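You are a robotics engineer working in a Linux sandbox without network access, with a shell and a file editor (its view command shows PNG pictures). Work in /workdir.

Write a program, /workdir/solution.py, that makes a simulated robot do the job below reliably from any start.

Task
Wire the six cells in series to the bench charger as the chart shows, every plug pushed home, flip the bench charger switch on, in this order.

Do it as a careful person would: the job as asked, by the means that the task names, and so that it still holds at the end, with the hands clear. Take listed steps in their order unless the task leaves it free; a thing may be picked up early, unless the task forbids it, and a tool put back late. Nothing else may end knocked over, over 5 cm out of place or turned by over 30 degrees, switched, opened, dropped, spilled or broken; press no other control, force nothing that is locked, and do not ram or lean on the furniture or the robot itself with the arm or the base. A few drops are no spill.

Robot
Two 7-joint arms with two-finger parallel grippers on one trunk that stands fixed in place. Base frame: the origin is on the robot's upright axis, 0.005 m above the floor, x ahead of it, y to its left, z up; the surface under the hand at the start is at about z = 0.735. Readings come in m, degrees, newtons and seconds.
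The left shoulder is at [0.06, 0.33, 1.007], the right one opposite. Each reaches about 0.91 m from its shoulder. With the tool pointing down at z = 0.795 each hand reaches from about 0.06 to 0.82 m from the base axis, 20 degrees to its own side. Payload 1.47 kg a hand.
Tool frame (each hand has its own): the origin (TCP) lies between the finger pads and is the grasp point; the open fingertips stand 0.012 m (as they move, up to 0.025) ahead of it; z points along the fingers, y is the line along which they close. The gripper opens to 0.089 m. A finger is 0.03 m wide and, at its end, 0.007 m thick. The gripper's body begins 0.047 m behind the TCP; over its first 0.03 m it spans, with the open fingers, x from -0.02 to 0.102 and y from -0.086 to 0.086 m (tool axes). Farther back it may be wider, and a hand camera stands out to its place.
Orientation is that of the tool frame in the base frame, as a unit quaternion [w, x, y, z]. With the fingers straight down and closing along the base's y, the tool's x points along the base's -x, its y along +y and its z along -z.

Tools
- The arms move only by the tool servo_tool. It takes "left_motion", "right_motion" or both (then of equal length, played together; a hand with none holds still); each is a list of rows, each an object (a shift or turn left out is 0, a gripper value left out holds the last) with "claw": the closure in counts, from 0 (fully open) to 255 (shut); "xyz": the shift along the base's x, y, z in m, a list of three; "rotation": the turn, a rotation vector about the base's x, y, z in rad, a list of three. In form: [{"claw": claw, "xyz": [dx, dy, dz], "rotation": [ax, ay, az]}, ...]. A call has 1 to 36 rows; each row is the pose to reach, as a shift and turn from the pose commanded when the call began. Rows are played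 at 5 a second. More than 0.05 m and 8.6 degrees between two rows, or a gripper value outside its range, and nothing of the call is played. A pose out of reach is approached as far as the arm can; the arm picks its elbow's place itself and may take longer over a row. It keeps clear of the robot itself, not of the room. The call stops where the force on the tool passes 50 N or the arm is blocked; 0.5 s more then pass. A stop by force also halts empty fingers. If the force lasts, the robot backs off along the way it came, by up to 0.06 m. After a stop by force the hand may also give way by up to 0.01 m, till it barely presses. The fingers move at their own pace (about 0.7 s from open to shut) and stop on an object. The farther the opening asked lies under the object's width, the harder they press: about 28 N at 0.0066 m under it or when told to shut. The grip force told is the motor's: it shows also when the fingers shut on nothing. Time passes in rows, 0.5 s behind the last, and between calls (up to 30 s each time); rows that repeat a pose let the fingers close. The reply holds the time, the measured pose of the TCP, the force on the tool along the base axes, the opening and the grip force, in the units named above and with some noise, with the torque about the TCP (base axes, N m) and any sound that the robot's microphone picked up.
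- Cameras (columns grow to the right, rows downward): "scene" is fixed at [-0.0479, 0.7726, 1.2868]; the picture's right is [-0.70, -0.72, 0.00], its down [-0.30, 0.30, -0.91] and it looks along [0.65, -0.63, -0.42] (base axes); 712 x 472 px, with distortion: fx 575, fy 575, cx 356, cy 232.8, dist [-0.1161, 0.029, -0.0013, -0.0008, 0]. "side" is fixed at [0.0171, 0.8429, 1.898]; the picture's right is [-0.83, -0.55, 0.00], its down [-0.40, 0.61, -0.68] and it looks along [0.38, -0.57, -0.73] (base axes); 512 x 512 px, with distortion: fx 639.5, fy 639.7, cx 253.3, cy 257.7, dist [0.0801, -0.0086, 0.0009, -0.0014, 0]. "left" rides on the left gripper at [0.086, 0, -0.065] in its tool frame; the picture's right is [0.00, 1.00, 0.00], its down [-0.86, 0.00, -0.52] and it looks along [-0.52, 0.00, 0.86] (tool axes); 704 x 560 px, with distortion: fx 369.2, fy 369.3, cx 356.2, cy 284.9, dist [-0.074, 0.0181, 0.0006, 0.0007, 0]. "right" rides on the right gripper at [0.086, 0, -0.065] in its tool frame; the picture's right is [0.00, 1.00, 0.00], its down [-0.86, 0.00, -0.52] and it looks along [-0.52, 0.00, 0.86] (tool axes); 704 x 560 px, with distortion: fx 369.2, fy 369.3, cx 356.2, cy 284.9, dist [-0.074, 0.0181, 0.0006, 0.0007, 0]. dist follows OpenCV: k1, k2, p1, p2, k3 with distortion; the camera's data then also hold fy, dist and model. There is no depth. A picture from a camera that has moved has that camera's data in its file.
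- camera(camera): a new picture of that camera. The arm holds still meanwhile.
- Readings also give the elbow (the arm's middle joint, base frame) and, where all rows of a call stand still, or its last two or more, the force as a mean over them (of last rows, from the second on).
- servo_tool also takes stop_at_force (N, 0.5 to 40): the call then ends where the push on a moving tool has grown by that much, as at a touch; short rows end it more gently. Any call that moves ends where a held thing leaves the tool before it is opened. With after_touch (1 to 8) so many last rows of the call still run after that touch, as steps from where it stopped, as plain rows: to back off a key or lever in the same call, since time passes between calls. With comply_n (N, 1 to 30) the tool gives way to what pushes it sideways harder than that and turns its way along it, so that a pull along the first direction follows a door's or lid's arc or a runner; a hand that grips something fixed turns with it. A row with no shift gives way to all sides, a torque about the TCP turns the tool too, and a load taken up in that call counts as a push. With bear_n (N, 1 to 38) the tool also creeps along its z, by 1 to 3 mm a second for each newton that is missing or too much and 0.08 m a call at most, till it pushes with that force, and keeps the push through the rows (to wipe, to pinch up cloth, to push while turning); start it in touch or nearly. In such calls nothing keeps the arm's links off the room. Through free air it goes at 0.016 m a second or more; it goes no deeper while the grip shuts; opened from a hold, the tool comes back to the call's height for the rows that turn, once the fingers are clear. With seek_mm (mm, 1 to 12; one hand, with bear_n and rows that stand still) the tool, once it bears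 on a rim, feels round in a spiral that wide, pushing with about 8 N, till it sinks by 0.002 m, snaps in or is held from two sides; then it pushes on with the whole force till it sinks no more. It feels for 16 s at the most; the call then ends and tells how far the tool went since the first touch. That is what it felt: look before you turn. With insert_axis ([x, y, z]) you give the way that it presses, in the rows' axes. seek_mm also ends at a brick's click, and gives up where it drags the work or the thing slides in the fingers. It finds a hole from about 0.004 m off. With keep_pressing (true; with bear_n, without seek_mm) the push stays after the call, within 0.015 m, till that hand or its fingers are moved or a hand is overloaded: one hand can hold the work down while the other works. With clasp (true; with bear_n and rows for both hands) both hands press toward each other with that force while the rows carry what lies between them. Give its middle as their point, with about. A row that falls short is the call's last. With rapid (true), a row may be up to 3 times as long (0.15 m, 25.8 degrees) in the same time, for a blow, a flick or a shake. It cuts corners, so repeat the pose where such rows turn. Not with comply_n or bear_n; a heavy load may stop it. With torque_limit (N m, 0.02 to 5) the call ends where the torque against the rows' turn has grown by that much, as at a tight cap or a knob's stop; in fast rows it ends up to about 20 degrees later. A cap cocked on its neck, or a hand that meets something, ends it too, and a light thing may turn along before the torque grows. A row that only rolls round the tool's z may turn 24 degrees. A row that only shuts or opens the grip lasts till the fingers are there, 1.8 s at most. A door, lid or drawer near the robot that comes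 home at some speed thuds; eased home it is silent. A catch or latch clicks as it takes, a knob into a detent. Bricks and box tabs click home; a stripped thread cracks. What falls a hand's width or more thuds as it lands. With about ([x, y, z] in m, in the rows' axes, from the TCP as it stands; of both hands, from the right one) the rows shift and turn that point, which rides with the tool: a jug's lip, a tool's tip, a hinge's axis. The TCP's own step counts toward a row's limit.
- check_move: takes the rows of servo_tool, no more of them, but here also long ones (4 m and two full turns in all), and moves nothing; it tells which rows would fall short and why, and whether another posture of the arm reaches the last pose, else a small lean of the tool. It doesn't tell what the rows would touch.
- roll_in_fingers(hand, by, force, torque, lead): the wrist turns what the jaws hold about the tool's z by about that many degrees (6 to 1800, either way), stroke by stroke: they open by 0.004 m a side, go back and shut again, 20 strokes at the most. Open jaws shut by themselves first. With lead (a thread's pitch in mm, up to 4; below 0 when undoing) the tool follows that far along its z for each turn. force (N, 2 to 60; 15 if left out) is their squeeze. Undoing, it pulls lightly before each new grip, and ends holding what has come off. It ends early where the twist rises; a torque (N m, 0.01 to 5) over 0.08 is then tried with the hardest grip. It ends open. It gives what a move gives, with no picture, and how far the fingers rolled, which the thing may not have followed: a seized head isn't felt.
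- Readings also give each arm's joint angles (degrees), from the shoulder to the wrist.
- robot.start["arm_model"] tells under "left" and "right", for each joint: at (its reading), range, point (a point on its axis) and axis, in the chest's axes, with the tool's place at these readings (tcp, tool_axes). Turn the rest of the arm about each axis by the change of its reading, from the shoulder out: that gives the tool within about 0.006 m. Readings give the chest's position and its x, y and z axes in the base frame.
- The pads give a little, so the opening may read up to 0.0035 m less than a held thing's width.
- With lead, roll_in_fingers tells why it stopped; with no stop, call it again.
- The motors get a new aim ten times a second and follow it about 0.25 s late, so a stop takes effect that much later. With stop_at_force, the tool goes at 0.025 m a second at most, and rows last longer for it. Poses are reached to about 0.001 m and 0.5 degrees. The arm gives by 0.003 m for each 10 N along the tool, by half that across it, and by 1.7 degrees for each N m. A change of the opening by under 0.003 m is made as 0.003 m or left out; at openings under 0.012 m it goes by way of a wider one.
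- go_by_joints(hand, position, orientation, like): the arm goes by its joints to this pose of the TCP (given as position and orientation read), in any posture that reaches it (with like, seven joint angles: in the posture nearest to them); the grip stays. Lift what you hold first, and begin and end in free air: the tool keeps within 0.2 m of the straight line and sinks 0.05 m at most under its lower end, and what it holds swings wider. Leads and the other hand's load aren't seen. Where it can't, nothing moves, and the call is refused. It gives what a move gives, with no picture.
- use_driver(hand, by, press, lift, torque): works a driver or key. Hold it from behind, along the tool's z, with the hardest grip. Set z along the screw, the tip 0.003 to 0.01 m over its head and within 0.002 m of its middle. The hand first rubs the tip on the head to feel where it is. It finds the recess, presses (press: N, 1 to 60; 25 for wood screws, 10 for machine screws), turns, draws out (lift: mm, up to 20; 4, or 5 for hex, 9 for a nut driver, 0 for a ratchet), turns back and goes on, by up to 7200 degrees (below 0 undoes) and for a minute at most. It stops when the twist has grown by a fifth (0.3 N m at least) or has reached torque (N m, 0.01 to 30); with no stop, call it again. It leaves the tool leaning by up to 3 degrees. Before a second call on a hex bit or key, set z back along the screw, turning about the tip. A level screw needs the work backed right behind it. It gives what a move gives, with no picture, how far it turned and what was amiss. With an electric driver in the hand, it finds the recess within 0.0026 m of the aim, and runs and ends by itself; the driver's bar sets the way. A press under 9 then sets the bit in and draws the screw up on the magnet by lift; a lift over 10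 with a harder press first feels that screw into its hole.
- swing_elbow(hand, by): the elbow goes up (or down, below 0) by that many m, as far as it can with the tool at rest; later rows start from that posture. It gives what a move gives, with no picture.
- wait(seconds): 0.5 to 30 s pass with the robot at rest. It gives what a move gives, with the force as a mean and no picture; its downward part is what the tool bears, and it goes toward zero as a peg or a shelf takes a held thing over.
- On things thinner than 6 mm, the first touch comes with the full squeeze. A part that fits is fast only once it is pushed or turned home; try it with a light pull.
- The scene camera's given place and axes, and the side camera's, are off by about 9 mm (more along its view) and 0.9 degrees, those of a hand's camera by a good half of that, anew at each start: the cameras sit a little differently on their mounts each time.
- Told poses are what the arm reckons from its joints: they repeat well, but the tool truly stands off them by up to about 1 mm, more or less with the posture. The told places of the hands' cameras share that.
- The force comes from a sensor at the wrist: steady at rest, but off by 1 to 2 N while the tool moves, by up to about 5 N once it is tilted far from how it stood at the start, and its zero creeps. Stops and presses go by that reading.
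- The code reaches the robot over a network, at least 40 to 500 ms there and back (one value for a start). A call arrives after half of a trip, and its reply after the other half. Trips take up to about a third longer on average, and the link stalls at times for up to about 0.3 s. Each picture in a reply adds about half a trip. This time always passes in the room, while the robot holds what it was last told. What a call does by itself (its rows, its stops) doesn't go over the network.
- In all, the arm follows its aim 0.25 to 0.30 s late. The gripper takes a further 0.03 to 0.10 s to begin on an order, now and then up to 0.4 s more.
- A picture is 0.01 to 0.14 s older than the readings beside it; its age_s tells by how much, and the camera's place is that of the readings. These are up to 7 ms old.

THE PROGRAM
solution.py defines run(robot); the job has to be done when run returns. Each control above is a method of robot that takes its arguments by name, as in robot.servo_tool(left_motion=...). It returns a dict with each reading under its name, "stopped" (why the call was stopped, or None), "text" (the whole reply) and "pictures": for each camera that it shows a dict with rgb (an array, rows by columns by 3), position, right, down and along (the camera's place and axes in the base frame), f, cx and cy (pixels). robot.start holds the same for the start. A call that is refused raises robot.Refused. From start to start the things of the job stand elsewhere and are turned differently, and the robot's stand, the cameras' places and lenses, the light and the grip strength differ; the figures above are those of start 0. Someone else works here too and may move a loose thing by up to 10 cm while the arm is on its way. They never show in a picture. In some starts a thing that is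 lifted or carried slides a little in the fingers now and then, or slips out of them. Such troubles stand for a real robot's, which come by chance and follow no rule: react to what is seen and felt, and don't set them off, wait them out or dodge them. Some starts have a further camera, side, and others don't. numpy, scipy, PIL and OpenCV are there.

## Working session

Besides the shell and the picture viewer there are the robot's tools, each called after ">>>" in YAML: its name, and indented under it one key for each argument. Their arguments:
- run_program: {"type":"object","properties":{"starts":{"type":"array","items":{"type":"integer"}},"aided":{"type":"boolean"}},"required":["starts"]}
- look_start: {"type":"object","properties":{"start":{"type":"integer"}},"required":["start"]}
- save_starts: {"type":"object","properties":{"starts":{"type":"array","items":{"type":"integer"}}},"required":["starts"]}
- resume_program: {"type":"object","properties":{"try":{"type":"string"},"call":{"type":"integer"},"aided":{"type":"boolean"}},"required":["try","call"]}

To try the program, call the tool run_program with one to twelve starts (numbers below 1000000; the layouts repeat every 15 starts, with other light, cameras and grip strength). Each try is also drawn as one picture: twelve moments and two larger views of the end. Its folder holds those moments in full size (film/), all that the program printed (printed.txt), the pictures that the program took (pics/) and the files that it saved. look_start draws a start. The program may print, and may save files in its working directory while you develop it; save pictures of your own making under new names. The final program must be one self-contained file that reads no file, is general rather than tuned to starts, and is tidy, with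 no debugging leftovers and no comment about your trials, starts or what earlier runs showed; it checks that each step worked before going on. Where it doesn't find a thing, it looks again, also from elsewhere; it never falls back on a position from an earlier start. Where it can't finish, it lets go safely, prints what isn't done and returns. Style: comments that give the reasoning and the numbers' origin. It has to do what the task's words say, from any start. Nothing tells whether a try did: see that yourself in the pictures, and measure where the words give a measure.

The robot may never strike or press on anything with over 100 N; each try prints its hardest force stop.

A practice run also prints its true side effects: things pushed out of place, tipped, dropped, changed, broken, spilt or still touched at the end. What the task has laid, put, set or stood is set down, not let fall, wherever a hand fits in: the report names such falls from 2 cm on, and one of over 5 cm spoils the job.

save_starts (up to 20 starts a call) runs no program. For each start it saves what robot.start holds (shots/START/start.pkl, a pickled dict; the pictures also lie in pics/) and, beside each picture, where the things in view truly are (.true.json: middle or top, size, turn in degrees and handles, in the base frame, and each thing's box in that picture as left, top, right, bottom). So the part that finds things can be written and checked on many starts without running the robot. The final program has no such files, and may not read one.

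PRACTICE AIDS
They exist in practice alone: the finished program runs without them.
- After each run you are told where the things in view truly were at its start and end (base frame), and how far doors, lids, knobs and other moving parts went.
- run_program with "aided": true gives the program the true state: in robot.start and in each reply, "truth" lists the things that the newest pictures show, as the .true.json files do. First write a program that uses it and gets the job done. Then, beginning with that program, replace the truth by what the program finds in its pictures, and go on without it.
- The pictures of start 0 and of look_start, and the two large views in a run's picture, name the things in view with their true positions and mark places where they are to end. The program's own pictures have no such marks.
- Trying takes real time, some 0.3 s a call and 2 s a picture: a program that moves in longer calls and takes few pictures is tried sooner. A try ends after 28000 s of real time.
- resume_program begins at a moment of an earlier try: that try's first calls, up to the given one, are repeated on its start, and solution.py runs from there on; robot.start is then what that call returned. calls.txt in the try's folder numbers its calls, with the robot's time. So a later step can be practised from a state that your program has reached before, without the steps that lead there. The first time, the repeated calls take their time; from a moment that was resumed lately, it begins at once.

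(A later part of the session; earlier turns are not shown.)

View /workdir/v/a.png

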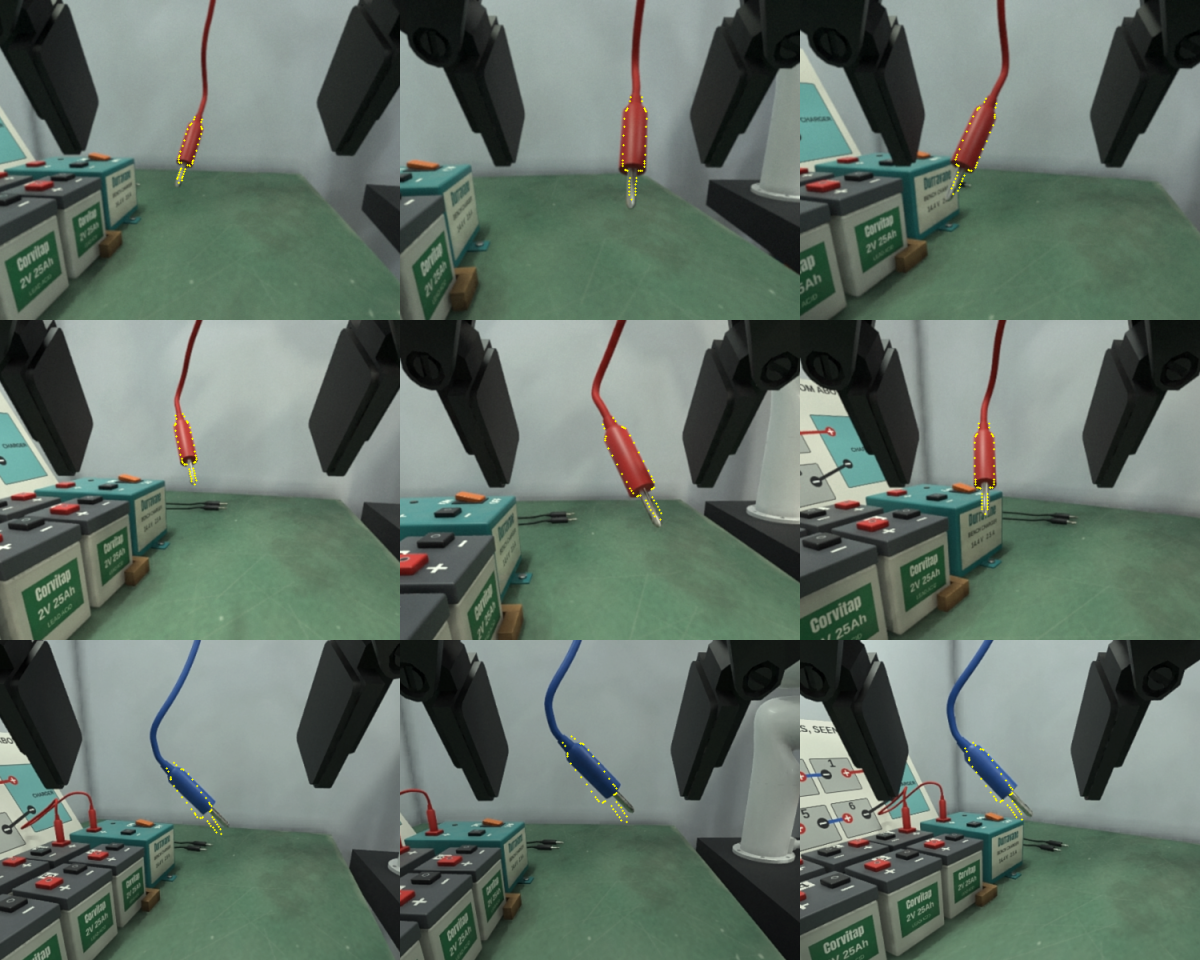

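```bash
cd /workdir && wc -l src/*.py && cat src/e_job.py
```

```text
  218 src/a_base.py
  164 src/b_rig.py
  221 src/c_plugs.py
  167 src/d_arms.py
  530 src/e_job.py
   55 src/z_dev.py
 1355 total
# --------------------------------------------------------------------- job

# The chart's leads, each with the sockets for the right and the left hand. A plugging
# hand's camera skims the sockets in front of it and to its left, so those come later.
LEADS = [("red", "charger+", "1+"), ("blue", "1-", "2+"), ("blue", "2-", "3+"),
         ("black", "charger-", "6-"), ("blue", "6+", "5-"), ("blue", "5+", "4-"), ("blue", "4+", "3-")]
CABLE = {"blue": 0.21, "red": 0.33, "black": 0.33}      # lengths, measured in the pictures
SIDE = {"right": -1, "left": 1}
MOST_SETBACKS = 5       # with one lead, before the job is given up

# The grip for plugging in, in the tool frame. The fingers slant 39 degrees to the plug: under
# 33 the gripper's back would push the cable, over 44 the camera would sit on the sockets.
SLANT, MOST_TILT = 39, 44
PLUGGING_GRIP = Plug([0.013, 0, 0.033], turn(Y, SLANT) @ -Z, score=1)

# The gripper's outermost points in the tool frame, at the opening for picking: fingers,
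# knuckles, body, camera, the box on its back, and the wrist.
PICK_OPENING = 0.026
GRIPPER = np.array([(x, side * y, z) for side in (1, -1) for xs, y, zs in [
    ((-15, 15), 21, (24, 12)), ((-15, 15), 28, (0, -20)), ((-18, 18), 42, (-35,)),
    ((-20, 20), 66, (-45, -65)), ((-40, 40), 56, (-70, -100, -140)), ((70, 106), 24, (-48, -80)),
    ((-63,), 25, (-85, -120)), ((-45, 45), 45, (-180, -230))] for x in xs for z in zs]) / 1000


class Job:
    def __init__(self, robot):
        self.arms = Arms(robot)
        self.rig = None
        self.grips = {}         # by hand: the plug that it holds, in the tool frame
        self.picker = None      # the hand that still holds its plug as it picked it up
        self.plugged = set()    # the sockets whose plugs have snapped home
        self.setbacks = 0       # with the lead in hand
        self.switched = False

    # ----------------------------------------------------------- looking round

    def facing(self, hand, position):
        """A heading for a hand with its camera under it.

        The hands come from different sides, so that both fit over neighbouring sockets.
        Within 30 degrees of the line from the shoulder the wrist would be straight and lock.
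        """
        bearing = heading_of(position - self.arms.shoulder(hand))
        return min(bearing - 30, {"right": 10, "left": -60}[hand])

    def let_go(self, hand, opening):
        self.arms.grip(hand, opening)
        self.grips.pop(hand, None)
        if hand == self.picker:
            self.picker = None

    def park(self, hand):
        self.arms.swing(hand, [0.38, SIDE[hand] * 0.34, 1.1], camera_over(0, 20))

    def find_rig(self):
        """Both cameras look at the sockets from several sides, in both ways that they are used."""
        arms, views = self.arms, []
        rounds = {
            "right": [((0.50, -0.10, 1.06), camera_over(15, 25)), ((0.55, -0.06, 0.99), camera_over(30, 31)),
                      ((0.50, -0.08, 1.00), camera_under(0, 5)), ((0.52, 0.06, 1.00), camera_under(5, 37)),
                      ((0.58, -0.06, 0.96), camera_under(0, 37))],
            "left": [((0.52, 0.18, 1.06), camera_over(-15, 25)), ((0.55, 0.08, 0.99), camera_over(-30, 31)),
                     ((0.55, 0.16, 1.00), camera_under(-60, 5)), ((0.52, 0.10, 1.00), camera_under(-60, 37)),
                     ((0.60, 0.18, 0.96), camera_under(-60, 37))]}
        # After a setback they look from elsewhere.
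        shift = np.array([(0, 0, 0), (0, 0.07, 0.02), (0, -0.07, 0.02), (0.04, 0, 0)][self.setbacks % 4])
        for hand in ("left", "right"):
            self.park(OTHER[hand])
            own = []
            for position, axes in rounds[hand]:
                arms.swing(hand, position + shift, axes)
                arms.wait(0.5)
                own.append(arms.look(hand))
            arms.lenses[hand].gain = mat_gain(own[:3])
            views += own
        keep("calib", views)  #dev
        self.rig = Rig(calibrate(views, list(arms.lenses.values())))
        log("rig", self.rig.middle, self.rig.yaw, self.rig.bench, [(l.error, l.gain) for l in arms.lenses.values()])  #dev

    # ------------------------------------------------------- off the bench

    def plugs_on_bench(self, view, colour, middle, reach, angles=range(0, 360, 8), step=0.001):
        middle = np.array([middle[0], middle[1], self.rig.bench + RADIUS])
        found = plugs_on_plane(view, colour, middle, Y, X, (reach, reach), angles, step, least=0.58)
        return [plug for plug in found if not self.rig.hides(plug.middle, view)]

    def plan_pick(self, hand, plug, view):
        """The cost and the pose of the best grip on a lying plug; the pose is None if there is none."""
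        across = np.cross(Z, plug.tail)
        rgb, valid, _ = view.flatten(plug.middle, across, plug.tail, (0.022, 0.017), 0.001)
        beside = np.abs(np.arange(-22, 23)) > 8
        # Anything but bare mat where the fingers come down would be pinched or pressed.
        litter = ((likeness(cv2.blur(rgb, (3, 3)), "mat") < 0.3) & valid)[:, beside].mean()
        best = (np.inf, None)
        for flip, tilt, lean in itertools.product((0, 180), (0, 15, 30), (0, -8, 8)):
            heading = heading_of(turn(Z, flip) @ plug.tail)
            axes = turn(plug.tail, lean) @ camera_over(heading, tilt)
            # The fingertips' lowest edge comes beside the plug's middle, 1 mm over the bench.
            position = plug.middle - axes @ [-0.0003 * tilt, 0, 0.02]
            lowest = (position + GRIPPER @ axes.T)[:, 2].min()
            position = position + turn(plug.tail, lean) @ Z * (self.rig.bench + 0.001 - lowest)
            clear = min(self.rig.clearance(position + GRIPPER @ axes.T - back * axes[:, 2]).min() for back in (0, 0.06))
            twist = abs(heading - heading_of(position - self.arms.shoulder(hand)))
            # The wrist must also be able to turn on, the short way, to face the other hand.
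            if (clear > 0.004 and twist < 125 and abs(heading + SIDE[hand] * 70) < 170
                    and self.arms.stretch(hand, position - 0.07 * axes[:, 2], axes) < 0.615):
                cost = (20 * litter + 150 * max(0.02 - clear, 0) + tilt / 60 + abs(lean) / 10 + flip / 90
                        + 3 * (1 - plug.score))
                best = min(best, (cost, (position, axes)), key=lambda plan: plan[0])
        return best

    def search_bench(self, colour):
        """The hand, a plug of that colour and the pose to grip it in; the hands look until one is found."""
        spots = [("left", 0.45, 0.22), ("left", 0.62, 0.34), ("right", 0.55, -0.3), ("right", 0.42, -0.15),
                 ("left", 0.45, 0.5), ("right", 0.66, -0.36)]
        # The blue leads are laid out on the left, the charger's on the right.
        spots.sort(key=lambda spot: (spot[0] == "left") != (colour == "blue"))
        for hand, x, y in spots:
            y += self.rig.middle[1] - 0.04
            if self.arms.position(OTHER[hand])[1] * SIDE[hand] > -0.15:
                self.park(OTHER[hand])
            self.arms.swing(hand, [x, y, 1.05], camera_over(0, 28))
            self.arms.grip(hand, FULL_OPENING)
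            view = self.arms.look(hand)
            keep("bench", (view, colour, self.rig))  #dev
            plans = [(*self.plan_pick(hand, plug, view), plug) for plug in self.plugs_on_bench(view, colour, (x + 0.04, y), 0.3)]
            log("plans", [(round(float(c), 2), p) for c, _, p in plans])  #dev
            # Near leads go first, so that far ones are not dragged across them.
            plans = sorted((plan for plan in plans if plan[1]), key=lambda plan: plan[0] + 4 * plan[2].face[0])
            if plans:
                return hand, plans[0][2], plans[0][1]
        raise Trouble(f"no {colour} lead was found within reach")

    def pick(self, colour):
        """One hand lifts a lead by a plug until it hangs free in front of the cells."""
        arms = self.arms
        hand, plug, (position, axes) = self.search_bench(colour)
        near = position - 0.065 * axes[:, 2]
        high = np.array([min(near[0], 0.62), near[1], self.rig.bench + 0.22])
        arms.follow({hand: [(high, axes), (near, axes)]}, {hand: PICK_OPENING})
        try:
            view = arms.look(hand)
            keep("close", (view, colour, self.rig, plug))  #dev
            found = self.plugs_on_bench(view, colour, plug.middle, 0.05, heading_of(plug.tail) + np.arange(-14, 15, 2))
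            found = [close for close in found if np.linalg.norm(close.middle - plug.middle) < 0.015]
            log("close", found)  #dev
            pose = self.plan_pick(hand, found[0], view)[1] if found else None
            if pose is None:
                raise Trouble(f"the {colour} plug is no longer where it was seen")
            position, axes = pose
            arms.place(hand, position + 0.007 * Z, axes)
            # The fingertips feel for the bench, then clear it by what they advance in shutting.
            arms.nudge(hand, -0.013 * Z, 7, stop_at_force=4)
            log("touch", arms.position(hand) - position)  #dev
            arms.nudge(hand, 0.0022 * Z, 1)
            arms.grip(hand, 0)
            if not arms.holds_plug(hand):
                arms.grip(hand, PICK_OPENING)
                raise Trouble(f"the fingers missed the {colour} plug")
        except Trouble:
            arms.follow({hand: [(near, axes), (high, axes)]})
            raise
        self.grips[hand], self.picker = found[0].within(*arms.pose(hand)), hand
        top = self.rig.bench + CABLE[colour] + 0.09
        arms.follow({hand: [(near + 0.02 * Z, axes), (np.array([min(near[0], 0.52), near[1], top]), axes),
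                            (np.array([0.40, near[1], top + 0.04]), axes)]}, pace=0.028)

    # ---------------------------------------------------------- in the air

    def station(self, taker, colour):
        """Where a plug is to hang for the taker, in the free strip before the cells.

        Blue plugs hang higher than the blue loops that the right camera sees behind them.
        Long leads hang lower, since the other hand must hold them a lead's length higher.
        """
        y, short, long = {"right": (0.05, 0.245, 0.195), "left": (0.07, 0.19, 0.13)}[taker]
        return np.array([0.44, y, self.rig.bench + (short if colour == "blue" else long)])

    def taking_pose(self, hand, plug, back=0.0, aside=0.0):
        """The pose that has the plug in the plugging grip, drawn back level and turned about it."""
        heading = self.facing(hand, plug.face) + aside
        lean = np.degrees(np.arctan2(plug.tail @ level(heading), plug.tail[2]))
        axes = camera_under(heading, max(SLANT - lean, 32 + 5 * (self.setbacks // 2 % 2)))
        return plug.at(0.02) - axes @ PLUGGING_GRIP.at(0.02) - back * level(heading), axes

    def offer(self, holder, colour):
        """The holder lets the lead's free plug hang at the other hand's station; returns that place."""
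        arms, grip, taker = self.arms, self.grips[holder], OTHER[holder]
        station = self.station(taker, colour)
        # The cable keeps some of a bend, so the plug hangs leaning. The first headings mostly
        # turn that lean to the side, where it does no harm; after a setback others are tried.
        if holder == self.picker:
            axes = camera_over(-SIDE[holder] * (70, 45, 90)[self.setbacks % 3], 20)
        else:
            axes = camera_under({"right": (20, -15, 5), "left": (-120, -70, -150)}[holder][self.setbacks % 3], -8)
        # The stiff cable arches out, and hangs down the less the steeper it leaves the hand
        # (measured where it leaves level and 45 degrees upward).
        tail = axes @ grip.tail
        out, down = 0.07 - 0.04 * tail[2], CABLE[colour] + 0.008 - 0.065 * tail[2]
        position = station - out * unit(tail * [1, 1, 0]) + down * Z - axes @ grip.middle
        arms.move(holder, position, axes, pace=0.025)
        arms.swing(taker, *self.taking_pose(taker, Plug(station, Z), back=0.1, aside=-12))
        arms.grip(taker, FULL_OPENING)
        return station

    def sight_hanging(self, hand, colour, guess, reach):
        view = self.arms.look(hand)
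        keep("hang", (view, colour, guess, reach))  #dev
        # Plugs that already stand in their sockets must not be taken for it.
        standing = [self.rig.sockets[name] + Z * BODY / 2 - view.position for name in self.plugged]
        plug = next((plug for plug in hanging_plugs(view, colour, guess, reach)
                     if all(angle_between(plug.middle - view.position, sight) > 1.5 for sight in standing)), None)
        log("hanging", plug, "guess", guess)  #dev
        self.check_grips()
        return view, plug

    def await_rest(self, hand, colour, guess):
        """The hanging plug, once two pictures in a row show it in the same direction."""
        sights = []
        # Uneven pauses, lest they keep time with the swing.
        for pause in (0.5, 2.3, 2.6, 2.9, 3.2, 2.4, 2.7, 3.0, 3.3, 2.5):
            view, plug = self.sight_hanging(hand, colour, guess, 0.1)
            sights.append(plug.middle - view.position if plug else None)
            if plug and len(sights) > 1 and sights[-2] is not None and angle_between(*sights[-2:]) < 0.6:
                return plug
            self.arms.wait(pause)
        raise Trouble(f"no {colour} plug was seen hanging at rest")

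    def measure_hanging(self, hand, colour, plug):
        """The plug's exact pose: two near views 28 degrees apart tell its distance and its lean."""
        views, plugs = [], []
        for aside in (-28, 0):
            upright = Plug(plug.middle - Z * BODY / 2, Z)
            self.arms.move(hand, *self.taking_pose(hand, upright, back=0.05, aside=aside), opening=0.07)
            view, plug = self.sight_hanging(hand, colour, plug.middle, 0.04)
            if plug is None:
                raise Trouble(f"the hanging {colour} plug went out of sight")
            views.append(view)
            plugs.append(plug)
        plug = fit_plug(views, triangulate(views, plugs))
        keep("fit", (views, plugs, plug))  #dev
        log("fit", plug, "from", triangulate(views, plugs))  #dev
        if plug.score < 0.7 or plug.tail[2] < 0.8:
            raise Trouble(f"the hanging {colour} plug could not be measured")
        return plug

    def take(self, hand, colour):
        """The hand takes the plug that hangs from the other hand, in the plugging grip."""
        arms, holder = self.arms, OTHER[hand]
        guess = self.offer(holder, colour)
        plug = self.measure_hanging(hand, colour, self.await_rest(hand, colour, guess))
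        # A plug that leans away by over 12 degrees would sit too slanted in the fingers,
        # so the hand then comes from the side on which it does so least.
        heading = self.facing(hand, plug.face)
        aside = min((0, -14, -28), key=lambda aside: max(plug.tail @ level(heading + aside), 0.21))
        arms.move(hand, *self.taking_pose(hand, plug, back=0.035, aside=aside), opening=0.04)
        arms.move(hand, *self.taking_pose(hand, plug, aside=aside), pace=0.015)
        arms.grip(hand, 0)
        if not arms.holds_plug(hand):
            raise Trouble(f"the fingers missed the hanging {colour} plug")
        self.grips[hand] = PLUGGING_GRIP

    def hand_over(self, hand, colour):
        """The hand lets go of its plug, which is then left hanging from the other hand."""
        arms, other = self.arms, OTHER[hand]
        # High enough that the plug does not reach the bench. It is let go a little beside where
        # it will hang, so that it swings little, and with the fingers down, so that it falls clear.
        keeper = np.array([0.42, arms.position(other)[1], self.rig.bench + CABLE[colour] + 0.04])
        beside = keeper + {"left": [0.07, 0.15, 0], "right": [0.0, -0.16, 0]}[hand] + (0.21 - CABLE[colour]) * Z
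        axes = camera_over({"right": 35, "left": -70}[hand], 0) if hand == self.picker else arms.axes(hand)
        halfway = (arms.position(hand) + beside) / 2 + SIDE[hand] * 0.03 * Y
        arms.follow({hand: [(halfway, axes), (beside, axes)],
                     other: [((arms.position(other) + keeper) / 2, arms.axes(other)), (keeper, arms.axes(other))]}, pace=0.028)
        self.check_grips()
        self.let_go(hand, 0.05)
        arms.move(hand, beside + [-0.02, SIDE[hand] * 0.13, 0.04], steeper(axes, 15))

    def measure_grips(self, colour):
        """Each camera sees its own plug from the front and the other's from the side, against the bare wall."""
        arms = self.arms
        right = np.array([0.42, self.rig.middle[1] - 0.02, self.rig.bench + 0.22])
        places = {"right": right, "left": right + [0.07, 0.10, 0]}
        arms.follow({hand: [(place, camera_under(self.facing(hand, place), SLANT))] for hand, place in places.items()})
        self.check_grips()
        views = {hand: arms.look(hand) for hand in HANDS}
        keep("held", (views, colour, dict(self.grips)))  #dev
        for hand in HANDS:
            holder = (views[hand].tcp, views[hand].tool_axes)
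            self.grips[hand] = held_plug(list(views.values()), colour, holder, self.grips[hand])
            log("held", hand, self.grips[hand], "slant %.1f" % angle_between(self.grips[hand].tail, -Z), "tip", self.grips[hand].at(-PIN))  #dev

    def fit_to_plug(self, hand):
        """Whether the pads have enough of the plug, and fingers and camera will clear the socket."""
        grip = self.grips[hand]
        slant = angle_between(grip.tail, -Z)
        # The socket straightens a plug that is a few degrees off, which will do after setbacks.
        return (hand != self.picker and grip.score > 0.55 and 28 < slant < MOST_TILT + 3 + min(self.setbacks, 4)
                and abs(grip.at(0.02)[0]) < 0.007 and 0.003 < ([0.014, 0, 0.024] - grip.face) @ grip.tail < 0.014)

    # ------------------------------------------------------------ plugging in

    def plugging_pose(self, hand, name, height):
        """The pose that has the held plug upright, its pin's tip so high over the socket."""
        grip, socket = self.grips[hand], self.rig.sockets[name]
        heading = self.facing(hand, socket)
        if name == "3-":
            heading = self.rig.yaw - 80      # from the side, as the plug in 4+ stands in front of it
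        axes = camera_under(heading, min(angle_between(grip.tail, -Z), MOST_TILT))
        return socket + height * Z - axes @ grip.at(-PIN), axes

    def carry_over(self, name):
        """The right hand brings its plug over the socket, and the left keeps the lead's other end beside it."""
        position, axes = self.plugging_pose("right", name, 0.03)
        left = position + self.rig.axes @ [0.015, 0.13, 0.015]
        self.arms.follow({"right": [(position, axes)], "left": [(left, camera_under(self.facing("left", left), SLANT))]})

    def recheck_grip(self, hand, colour):
        """Both cameras look whether the plug has slid in the fingers; returns the hand's own view."""
        self.check_grips()
        views = [self.arms.look(hand), self.arms.look(OTHER[hand])]
        again = held_plug(views, colour, (views[0].tcp, views[0].tool_axes), self.grips[hand])
        keep("socket", (*views, colour, self.rig, self.grips[hand]))  #dev
        log("again", hand, again, "tip moved", again.at(-PIN) - self.grips[hand].at(-PIN))  #dev
        # Against the cluttered cells this measure scatters by up to 1.8 mm, so less is no slide.
        if again.score > 0.7 and np.linalg.norm(again.at(-PIN) - self.grips[hand].at(-PIN)) > 0.0018:
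            self.grips[hand] = again
        return views[0]

    def aim(self, hand, name, colour):
        """Plug and socket are measured anew from just above, since the cells stand loose."""
        if not self.arms.is_at(hand, *self.plugging_pose(hand, name, 0.03)):
            self.arms.move(hand, *self.plugging_pose(hand, name, 0.03))
        view = self.recheck_grip(hand, colour)
        ring = socket_ring(view, self.rig.sockets[name], 0.008)
        if ring is not None:
            log("socket moved", name, view.at_height(ring, self.rig.sockets[name][2])[0] - self.rig.sockets[name])  #dev
            self.rig.sockets[name] = view.at_height(ring, self.rig.sockets[name][2])[0]
        if len(self.grips) == 2 and not self.fit_to_plug(hand):
            raise Trouble(f"the plug for {name} has slid too far in the fingers")
        self.arms.place(hand, *self.plugging_pose(hand, name, 0.003))

    def push(self, hand):
        """Feels the pin into the bore and pushes harder step by step; tells whether it snapped home."""
        for force in (16, 26, 37):
            self.arms.play({hand: [{"xyz": [0, 0, 0]}] * 2}, bear_n=force, seek_mm=4, insert_axis=[0, 0, -1])
            log("push", force, self.arms.position(hand), self.arms.heard("snap"))  #dev
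            if self.arms.heard("snap"):
                return True
            self.check_grips()
            # A pin that stands beside the bore would only be twisted out of the fingers.
            if self.pin_depth(hand) < 0.003:
                break
        return False

    def pin_depth(self, hand):
        return self.rig.middle[2] - self.grips[hand].placed(*self.arms.pose(hand)).at(-PIN)[2]

    def push_again(self, hand, name, colour):
        """For a plug that did not snap: if it is well in, a fresh grip frees it from any cant."""
        self.recheck_grip(hand, colour)
        depth = min(self.pin_depth(hand), PIN)
        log("NOTE no snap; depth", depth)  #dev
        if depth < (0.005 if self.setbacks else 0.009):
            return False
        self.arms.grip(hand, 0.016)
        self.grips[hand] = PLUGGING_GRIP
        self.arms.place(hand, *self.plugging_pose(hand, name, -depth))
        self.arms.grip(hand, 0)
        if self.push(hand):
            return True
        # A snap may go unheard: a plug that is all the way in and bears a light pull is home too.
        self.recheck_grip(hand, colour)
        if self.pin_depth(hand) < PIN - 0.001:
            return False
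        self.arms.nudge(hand, 0.006 * Z, 12, stop_at_force=3)
        return bool(self.arms.reading["stopped"])

    def plug_in(self, hand, name, colour):
        """The hand pushes its plug into the socket until it snaps, lets go and backs off."""
        arms = self.arms
        self.aim(hand, name, colour)
        rim = self.plugging_pose(hand, name, 0)[0]  #dev
        arms.nudge(hand, -0.011 * Z, 6, stop_at_force=4)
        log("entered", rim - arms.position(hand), arms.force(hand))  #dev
        self.check_grips()
        if not (self.push(hand) or self.push_again(hand, name, colour)):
            arms.nudge(hand, (max(self.pin_depth(hand), 0) + 0.02) * Z, 8)
            raise Trouble(f"the plug did not snap into {name}")
        log("pushed", rim - arms.position(hand))  #dev
        self.plugged.add(name)
        self.let_go(hand, 0.021)
        position, axes = arms.pose(hand)
        clear = position - 0.045 * axes[:, 2]
        away = clear - 0.1 * unit(axes[:, 2] * [1, 1, 0]) + [0, SIDE[hand] * 0.04, 0.04]
        arms.follow({hand: [(clear, axes), (away, steeper(axes, 22))]})

    # ----------------------------------------------------------- the switch

    def switch_on(self):
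        """The edge of the shut fingers presses the rocker's far end, which is marked ON."""
        arms, rig = self.arms, self.rig
        axes = camera_over(rig.yaw + 20, 25)
        lookout = rig.place(ROCKER) + [-0.07, (-0.04, 0.01, -0.07)[self.setbacks % 3], 0.19]
        arms.swing("right", lookout, axes)
        arms.grip("right", 0)
        before = arms.look("right")
        keep("switch", (before, rig))  #dev
        rocker = rig.rocker(before)
        if rocker is None:
            raise Trouble("the charger's switch was not found")
        position = rocker + rig.axes @ [0.009, 0, 0] - axes @ [-0.014, 0, 0.025]
        arms.move("right", position + 0.06 * Z)
        arms.place("right", position + 0.01 * Z)
        # The push grows by 5 N at a time, up to the 35 N that a switch may take.
        for _ in range(12):
            arms.nudge("right", -0.006 * Z, 4, stop_at_force=5)
            clicked = arms.heard("click")
            if clicked or arms.force("right")[2] > 38 or arms.position("right")[2] < position[2] - 0.012:
                break
        log("switch", clicked, arms.force("right"), arms.position("right") - position)  #dev
        arms.nudge("right", 0.06 * Z, 5)
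        arms.move("right", lookout)
        after = arms.look("right")
        keep("switch", (after, rig))  #dev
        log("lamp", rig.lamp(before), rig.lamp(after))  #dev
        self.switched = clicked or rig.lamp(after) > rig.lamp(before) + 30
        if not self.switched:
            raise Trouble("the switch did not click, and the lamp stayed dark")

    # ------------------------------------------------------------ the whole

    def check_grips(self):
        lost = [hand for hand in self.grips if not self.arms.holds_plug(hand)]
        if lost:
            raise Trouble(f"the plug slipped out of the {lost[0]} hand")

    def withdraw(self, hand):
        """An empty hand backs off to its own side of the strip before the cells.

        The fingers point steeply down, as the arm would else fold and stick its elbow out sideways.
        """
        position, axes = self.arms.pose(hand)
        side = SIDE[hand] * max(SIDE[hand] * position[1], 0.2)
        self.arms.move(hand, [0.5, side, max(position[2], self.rig.bench + 0.3)], steeper(axes, 12))

    def regroup(self):
        """After a trouble: hands without a plug open and give way."""
        self.arms.wait(0.5)
        for hand in HANDS:
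            if not (hand in self.grips and self.arms.holds_plug(hand)):
                self.let_go(hand, 0.04)
                position, axes = self.arms.pose(hand)
                self.arms.move(hand, position - 0.05 * axes[:, 2])
                self.withdraw(hand)

    def next_step(self, colour, sockets):
        """Does whatever comes next for this lead, from what the hands hold now."""
        if sockets["right"] in self.plugged:
            if "left" not in self.grips:
                raise RuntimeError("loose end")
            self.plug_in("left", sockets["left"], colour)
            for hand in HANDS:
                self.withdraw(hand)
        elif not self.grips:
            self.pick(colour)
        elif len(self.grips) == 1:
            self.take(OTHER[next(iter(self.grips))], colour)
        elif unfit := [hand for hand in HANDS if not self.fit_to_plug(hand)]:
            self.hand_over(unfit[0], colour)
        else:
            self.measure_grips(colour)
            if not all(self.fit_to_plug(hand) for hand in HANDS):
                raise Trouble(f"a {colour} plug sits badly in the fingers")
            self.carry_over(sockets["right"])
            self.plug_in("right", sockets["right"], colour)

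    def persist(self, done, step, *arguments):
        """Repeats the step until done, regrouping after each trouble; too many of them end the job."""
        self.setbacks, shaken = 0, False
        while shaken or not done():
            try:
                if shaken:
                    shaken = False
                    self.regroup()
                else:
                    checkpoint(self)  #dev
                    step(*arguments)
            except (Trouble, self.arms.robot.Refused) as trouble:
                log("TROUBLE", trouble)  #dev
                keep("trouble", [self.arms.look(hand) for hand in HANDS] + [self.arms.robot.camera(camera="scene")["pictures"]["scene"]["rgb"]])  #dev
                self.setbacks, shaken = self.setbacks + 1, self.rig is not None
                if self.setbacks > MOST_SETBACKS:
                    raise

    def do(self):
        self.persist(lambda: self.rig, self.find_rig)
        for colour, right, left in LEADS:
            self.persist(lambda: left in self.plugged, self.next_step, colour, {"right": right, "left": left})
        self.persist(lambda: self.switched, self.switch_on)

    def stand_clear(self):
        """A lead that is still in hand is laid down before the cells, and both hands are parked."""
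        arms = self.arms
        if self.rig and not self.switched:
            self.regroup()
        if self.grips and len(self.plugged) % 2 == 0:
            spots = {hand: np.array([0.44, 0.06 + SIDE[hand] * 0.075, self.rig.bench]) for hand in self.grips}
            axes = {hand: camera_over(-SIDE[hand] * 70, 30) if hand == self.picker
                    else camera_under(self.facing(hand, spots[hand]), 30) for hand in self.grips}
            arms.follow({hand: [(spot + 0.25 * Z, axes[hand]), (spot + 0.06 * Z, axes[hand])]
                         for hand, spot in spots.items()})
        for hand in list(self.grips):
            self.let_go(hand, 0.04)
            self.withdraw(hand)
        for hand in HANDS:
            self.park(hand)

    def undone(self):
        return ([f"the plug in {name}" for name in SOCKETS if name not in self.plugged]
                + ([] if self.switched else ["the charger's switch"]))


def run(robot):
    job = Job(robot)
    for part in (job.do, job.stand_clear):
        try:
            part()
        except (Trouble, robot.Refused) as trouble:
            print(f"giving up: {trouble}")
    print("not done: " + ", ".join(job.undone()) if job.undone() else "all plugs are home and the charger is on")
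```

```bash
cd /workdir && cat src/a_base.py src/d_arms.py
```

```text
"""Wire six cells in series to the bench charger, then switch the charger on.

The plugs lie flat but go in upright, and a lead's free end must not be left
to dangle over the cells. So each lead is handled with both hands:

  1. one hand lifts it off the bench by a plug, and the other plug hangs free;
  2. the other hand takes that plug in the air, in a grip fit for plugging in;
  3. the first hand lets go and takes its own plug anew in the same way;
  4. the right hand, then the left, pushes its plug home until it snaps.

Everything is found with the hand cameras, which are first calibrated on the
sockets. Lengths are in m, angles in degrees and forces in N, in the base frame
unless said otherwise.
"""
import itertools

import cv2
import numpy as np
from scipy import ndimage
from scipy.optimize import least_squares
from scipy.spatial.transform import Rotation

HANDS = ("right", "left")
OTHER = {"right": "left", "left": "right"}
X, Y, Z = np.eye(3)


class Trouble(Exception):
    """A step did not work; the caller may try it again another way."""


# ---------------------------------------------------------------- geometry

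def unit(v):
    return v / np.linalg.norm(v, axis=-1, keepdims=True)


def turn(axis, degrees):
    return cv2.Rodrigues(unit(np.asarray(axis, float)) * np.radians(degrees))[0]


def rotvec(matrix):
    return Rotation.from_matrix(matrix).as_rotvec()


def level(heading):
    """The level unit vector of that heading (0 is ahead, 90 is left)."""
    return turn(Z, heading) @ X


def heading_of(v):
    return np.degrees(np.arctan2(v[1], v[0]))


def angle_between(a, b):
    return np.degrees(np.arccos(np.clip(unit(a) @ unit(b), -1, 1)))


def camera_over(heading, tilt):
    """Tool axes: fingers tilted from straight down toward the heading, camera on that side."""
    return turn(Z, heading) @ turn(Y, -tilt) @ np.diag([1.0, -1.0, -1.0])


def camera_under(heading, tilt):
    """The same with the camera on the near, low side, from where it sees a held plug side on."""
    return turn(Z, heading) @ turn(Y, -tilt) @ np.diag([-1.0, 1.0, -1.0])


def steeper(axes, tilt):
    """These tool axes with the fingers brought to within that tilt of straight down."""
    excess = angle_between(axes[:, 2], -Z) - tilt
    return turn(np.cross(Z, axes[:, 2]), excess) @ axes if excess > 0 else axes


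def fit_rigid(model, seen):
    """The turn about z and the shift that lay the model's points best on the seen ones."""
    a, b = model - model.mean(0), seen - seen.mean(0)
    yaw = np.degrees(np.arctan2(np.cross(a, b)[:, 2].sum(), (a[:, :2] * b[:, :2]).sum()))
    return yaw, seen.mean(0) - turn(Z, yaw) @ model.mean(0)


# ----------------------------------------------------------------- cameras

# The hand camera's right, down and along axes in the tool frame (robot's data).
CAMERA_AXES = np.array([[0, -0.856, -0.517], [1, 0, 0], [0, -0.517, 0.856]])
CAMERA_PLACE = np.array([0.086, 0, -0.065])
# Pictures are balanced so that the bench's green mat has this colour.
MAT_COLOUR = np.array([88.0, 118.0, 95.0])


class Lens:
    """What is learnt about one hand camera: how it truly sits, and its colour cast."""

    def __init__(self):
        self.told_place = CAMERA_PLACE      # of the camera in the tool frame
        self.error = np.zeros(6)            # turn and shift of the mount, in tool axes
        self.gain = np.ones(3)


class View:
    """One picture of a hand camera, with the geometry to measure in it."""

    def __init__(self, picture, lens, opening):
        self.raw, self.lens, self.opening = picture["rgb"], lens, opening
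        axes = np.array([picture["right"], picture["down"], picture["along"]]).T
        self.tool_axes = Rotation.from_matrix(axes @ CAMERA_AXES.T).as_matrix()
        self.told_position = np.array(picture["position"])
        self.focal = np.array([picture["f"], picture.get("fy", picture["f"])])
        self.centre = np.array([picture["cx"], picture["cy"]])
        self.dist = np.array(picture.get("dist", np.zeros(5)), float)

    @property
    def rgb(self):
        return self.raw * self.lens.gain.astype(np.float32)

    @property
    def tcp(self):
        return self.told_position - self.tool_axes @ self.lens.told_place

    @property
    def position(self):
        return self.told_position + self.tool_axes @ self.lens.error[3:]

    @property
    def axes(self):
        return self.tool_axes @ cv2.Rodrigues(self.lens.error[:3])[0] @ CAMERA_AXES

    def project(self, points):
        """Pixels of points; what lies behind the camera lands far outside the picture."""
        c = (np.asarray(points) - self.position) @ self.axes
        depth = np.maximum(c[..., 2], 1e-4)
        x, y = np.clip(c[..., 0] / depth, -3, 3), np.clip(c[..., 1] / depth, -3, 3)
        k1, k2, p1, p2, k3 = self.dist
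        r = x * x + y * y
        g = 1 + r * (k1 + r * (k2 + r * k3))
        bent = np.stack([x * g + 2 * p1 * x * y + p2 * (r + 2 * x * x),
                         y * g + p1 * (r + 2 * y * y) + 2 * p2 * x * y], -1)
        return bent * self.focal + self.centre

    def indices(self, points):
        """The columns and rows of the pixels nearest to where points show."""
        pixels = np.clip(np.round(self.project(points)).astype(int), 0, np.array(self.raw.shape[1::-1]) - 1)
        return pixels[..., 0], pixels[..., 1]

    def rays(self, pixels):
        bent = (np.reshape(pixels, (-1, 1, 2)) - self.centre) / self.focal
        flat = cv2.undistortPoints(bent, np.eye(3), self.dist).reshape(-1, 2)
        return unit(np.c_[flat, np.ones(len(flat))] @ self.axes.T)

    def at_height(self, pixels, z):
        rays = self.rays(pixels)
        return self.position + rays * ((z - self.position[2]) / rays[:, 2:])

    def shows(self, pixels, margin=4):
        """Whether pixels lie in the picture and clear of the camera's own fingers.

        The fingers' outline is that of their inner faces, from the fingertip's
        corner on the camera's side back to the knuckles, which spread outward.
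        """
        u, v = pixels[..., 0], pixels[..., 1]
        height, width = self.raw.shape[:2]
        free = (u > margin) & (u < width - margin) & (v > margin) & (v < height - margin)
        half, tip = self.opening / 2, fingertip(self.opening)
        for side in (1, -1):
            corners = np.array([[0.015, side * half, tip], [0.015, side * (half + 0.008), tip],
                                [-0.015, side * half, tip]])
            near, outer, far = self.project(self.tcp + corners @ self.tool_axes.T)
            inner = np.interp(v, [near[1], far[1]], [near[0], far[0]])
            below = v - near[1]
            spread = 0.8 * below + 2.0 * np.maximum(below - 110, 0)
            free &= ~((below > -margin) & (side * (u - inner) > -margin)
                      & (side * (u - outer[0]) < spread + margin))
        return free

    def flatten(self, middle, across, down, half_size, step):
        """The picture laid onto a plane: its colours, where they are valid, and the points."""
        a, b = (np.arange(-round(h / step), round(h / step) + 1) * step for h in half_size)
        points = middle + a[None, :, None] * across + b[:, None, None] * down
        pixels = self.project(points).astype(np.float32)
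        return cv2.remap(self.rgb, pixels, None, cv2.INTER_LINEAR), self.shows(pixels), points


def fingertip(opening):
    """How far the fingertips stand ahead of the TCP: they swing on an arc as they shut."""
    return np.interp(opening, [0, 0.012, 0.037, 0.06, 0.089], [0.025, 0.025, 0.0238, 0.02, 0.012])


def mat_gain(views):
    """The gains that give the mat, which fills most of a view from above, its usual colour."""
    pixels = np.concatenate([v.raw[:350:4, ::4].reshape(-1, 3) for v in views]) + 1.0
    r, g, b = pixels.T
    green = (g * g > 1.25 * r * b) & (b < 1.6 * r) & (r < 1.5 * b) & (g > 35)
    if green.mean() < 0.05:
        return np.ones(3)
    return MAT_COLOUR / np.median(pixels[green], axis=0)


def ramp(value, low, high):
    return np.clip((value - low) / (high - low), 0, 1)


def likeness(rgb, colour):
    """From 0 to 1, how much balanced pixels look like that colour, in light or shade."""
    r, g, b = (rgb[..., i] + 6 for i in range(3))      # the 6 calms the grain of dark pixels
    if colour == "blue":
        return ramp(b / g, 1.15, 1.65) * ramp(b / r, 1.2, 1.7)
    if colour == "red":
        return ramp(r / g, 1.3, 2.1) * ramp(b / g, 0.62, 0.75)
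    if colour == "orange":
        return ramp(r / g, 1.2, 1.5) * ramp(g / b, 1.3, 1.6)
    if colour == "mat":
        return ramp(g / r, 1.02, 1.12) * ramp(g / b, 1.02, 1.1) * ramp(r / g, 0.45, 0.55)
    # Black plastic is dark and colourless, whereas the mat stays green in the shade.
    brightest = np.maximum(np.maximum(r, g), b)
    spread = brightest - np.minimum(np.minimum(r, g), b)
    return ramp(-brightest, -110, -80) * ramp(0.05 * brightest - spread, -10, -5)


# -------------------------------------------------------------------- arms

FULL_OPENING = 0.089


class Arms:
    """Moves both arms to poses, each a pair of TCP and tool axes, and takes their pictures."""

    def __init__(self, robot):
        self.robot, self.reading = robot, robot.start
        self.model = robot.start["arm_model"]
        self.chest = np.array(robot.start["chest position"])
        self.lenses = {hand: Lens() for hand in HANDS}
        for hand, lens in self.lenses.items():
            view = View(robot.start["pictures"][hand], lens, self.opening(hand))
            lens.told_place = (view.told_position - self.position(hand)) @ view.tool_axes

    def position(self, hand):
        return np.array(self.reading[f"{hand}_position"])

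    def axes(self, hand):
        return Rotation.from_quat(np.roll(self.reading[f"{hand}_orientation"], -1)).as_matrix()

    def pose(self, hand):
        return self.position(hand), self.axes(hand)

    def force(self, hand):
        return np.array(self.reading[f"{hand}_force"])

    def opening(self, hand):
        return self.reading[f"{hand}_opening"]

    def holds_plug(self, hand):
        """A plug is 0.012 thick, and the opening may read up to 0.0035 less."""
        return 0.0085 < self.opening(hand) < 0.0135 and self.reading[f"{hand}_finger_force"] > 8

    def heard(self, sound):
        return any(line.startswith("heard") and sound in line for line in self.reading["text"].splitlines())

    def shoulder(self, hand):
        return self.chest + self.model[hand]["point"][0]

    def look(self, hand):
        return View(self.robot.camera(camera=hand)["pictures"][hand], self.lenses[hand], self.opening(hand))

    def wait(self, seconds):
        self.reading = self.robot.wait(seconds=seconds)

    def play(self, rows, **options):
        self.reading = self.robot.servo_tool(**{f"{hand}_motion": rows[hand] for hand in rows}, **options)

    def grip(self, hand, opening):
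        self.play({hand: [{"claw": claw(opening)}] * 2})

    def nudge(self, hand, shift, count, **options):
        """A shift of the commanded pose, in so many rows; for moves in touch with something."""
        self.play({hand: [{"xyz": (shift * k / count).tolist()} for k in range(1, count + 1)]}, **options)

    def move(self, hand, position, axes=None, opening=None, pace=0.035):
        pose = (position, self.axes(hand) if axes is None else axes)
        self.follow({hand: [pose]}, {hand: opening}, pace)

    def place(self, hand, position, axes=None):
        """A slow, exact move: what the first one leaves over is made good."""
        for _ in range(3):
            self.move(hand, position, axes, pace=0.02)
            if np.linalg.norm(self.position(hand) - position) < 0.0006:
                break

    def follow(self, paths, openings=None, pace=0.035):
        """Hands go through their lists of poses together; hands that are held up go a little way back."""
        poses = self.travel(paths, openings or {}, pace)
        stopped = self.reading["stopped"]
        if not stopped and all(self.is_at(hand, *path[-1]) for hand, path in paths.items()):
            return
        if not (stopped and "left the tool" in stopped):
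            gaps = sum(np.array([rows_between(pose, self.pose(hand), pace) for pose in poses[hand]]) for hand in poses)
            self.travel({hand: poses[hand][gaps.argmin()::-1][1:4] or poses[hand][:1] for hand in poses}, {}, pace)
        raise Trouble(f"a move of the {' and '.join(paths)} hand fell short ({stopped or 'out of reach'})")

    def travel(self, paths, openings, pace):
        """Plays the paths at pace m a row at most, and returns each hand's poses row by row.

        The speed eases in and out, so that leads swing little and the arms
        are at rest when the call returns.
        """
        paths = {hand: [self.pose(hand), *path] for hand, path in paths.items()}
        legs = np.max([[max(rows_between(a, b, pace), 0.01) for a, b in itertools.pairwise(path)]
                       for path in paths.values()], axis=0)
        marks = np.r_[0, np.cumsum(legs)]
        speeds = np.convolve(np.ones(int(np.ceil(marks[-1]))), [0.35, 0.35, 0.22, 0.08, 0])
        stages = np.interp(np.cumsum(speeds) / speeds.sum() * marks[-1], marks, range(len(marks)))
        poses = {hand: [path[0]] + [between(path, stage) for stage in stages] for hand, path in paths.items()}
        for first in range(0, len(stages), 36):
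            rows = {}
            for hand in paths:
                origin, *coming = poses[hand][first:first + 37]
                rows[hand] = [{"xyz": (position - origin[0]).tolist(), "rotation": rotvec(axes @ origin[1].T).tolist()}
                              for position, axes in coming]
                if openings.get(hand) is not None:
                    rows[hand][0]["claw"] = claw(openings[hand])
            self.play(rows)
            if self.reading["stopped"]:
                break
        return poses

    def is_at(self, hand, position, axes):
        return (np.linalg.norm(self.position(hand) - position) < 0.008
                and np.linalg.norm(rotvec(axes @ self.axes(hand).T)) < np.radians(5))

    def swing(self, hand, position, axes):
        """By the joints into the posture with the elbow up, which keeps it off the wall and the other arm."""
        try:
            self.reading = self.robot.go_by_joints(
                hand=hand, position=[float(c) for c in position], like=self.posture(hand, position, axes).tolist(),
                orientation=np.roll(Rotation.from_matrix(axes).as_quat(), 1).tolist())
        except self.robot.Refused as refusal:
            raise Trouble(f"the {hand} arm could not swing: {refusal}") from refusal
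        if self.reading["stopped"] or not self.is_at(hand, position, axes):
            raise Trouble(f"the {hand} arm did not finish its swing")

    def posture(self, hand, position, axes):
        """Joint angles for a pose, with the upper arm and the forearm rolled as little as may be."""
        model = self.model[hand]

        def misfit(angles):
            turned, shifted = np.eye(3), self.chest
            for axis, point, change in zip(model["axis"], model["point"], angles - model["at"]):
                step = turn(axis, change)
                turned, shifted = turned @ step, shifted + turned @ (point - step @ point)
            return np.r_[(turned @ model["tcp"] + shifted - position) * 1000,
                         rotvec(turned @ np.transpose(model["tool_axes"]) @ axes.T) * 300,
                         angles[2] * 0.03, angles[4] * 0.01]

        low, high = np.transpose(model["range"])
        bearing = heading_of(position - 0.2 * axes[:, 2] - self.shoulder(hand)) * model["axis"][0][2]
        bend = max(60 - 1.3 * angle_between(axes[:, 2], -Z), 10)
        tries = [least_squares(misfit, [bearing, 10, 0, 110, 0, bend, roll], bounds=(low + 3, high - 3), max_nfev=60)
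                 for roll in (0, -120, 120)]
        return min(tries, key=lambda solution: solution.cost).x

    def stretch(self, hand, position, axes):
        """How far the wrist is from the shoulder; 0.64 is a straight arm.

        The wrist stands 0.247 behind the TCP and 0.076 off the tool's axis (arm model).
        """
        reach = position - 0.247 * axes[:, 2] - self.shoulder(hand)
        along = reach @ axes[:, 2]
        return np.hypot(along, np.linalg.norm(reach - along * axes[:, 2]) - 0.076)


def claw(opening):
    return int(round(255 * (1 - opening / FULL_OPENING)))


def rows_between(a, b, pace):
    """How many rows the way between two poses takes; a row may turn 8.6 degrees."""
    return max(np.linalg.norm(np.subtract(b[0], a[0])) / pace, np.degrees(np.linalg.norm(rotvec(b[1] @ a[1].T))) / 7.5)


def between(path, stage):
    """The pose at a fractional index of a list of poses."""
    k = min(int(stage), len(path) - 2)
    (a, a_axes), (b, b_axes), part = path[k], path[k + 1], stage - k
    return a + part * np.subtract(b, a), cv2.Rodrigues(part * rotvec(b_axes @ a_axes.T))[0] @ a_axes
```

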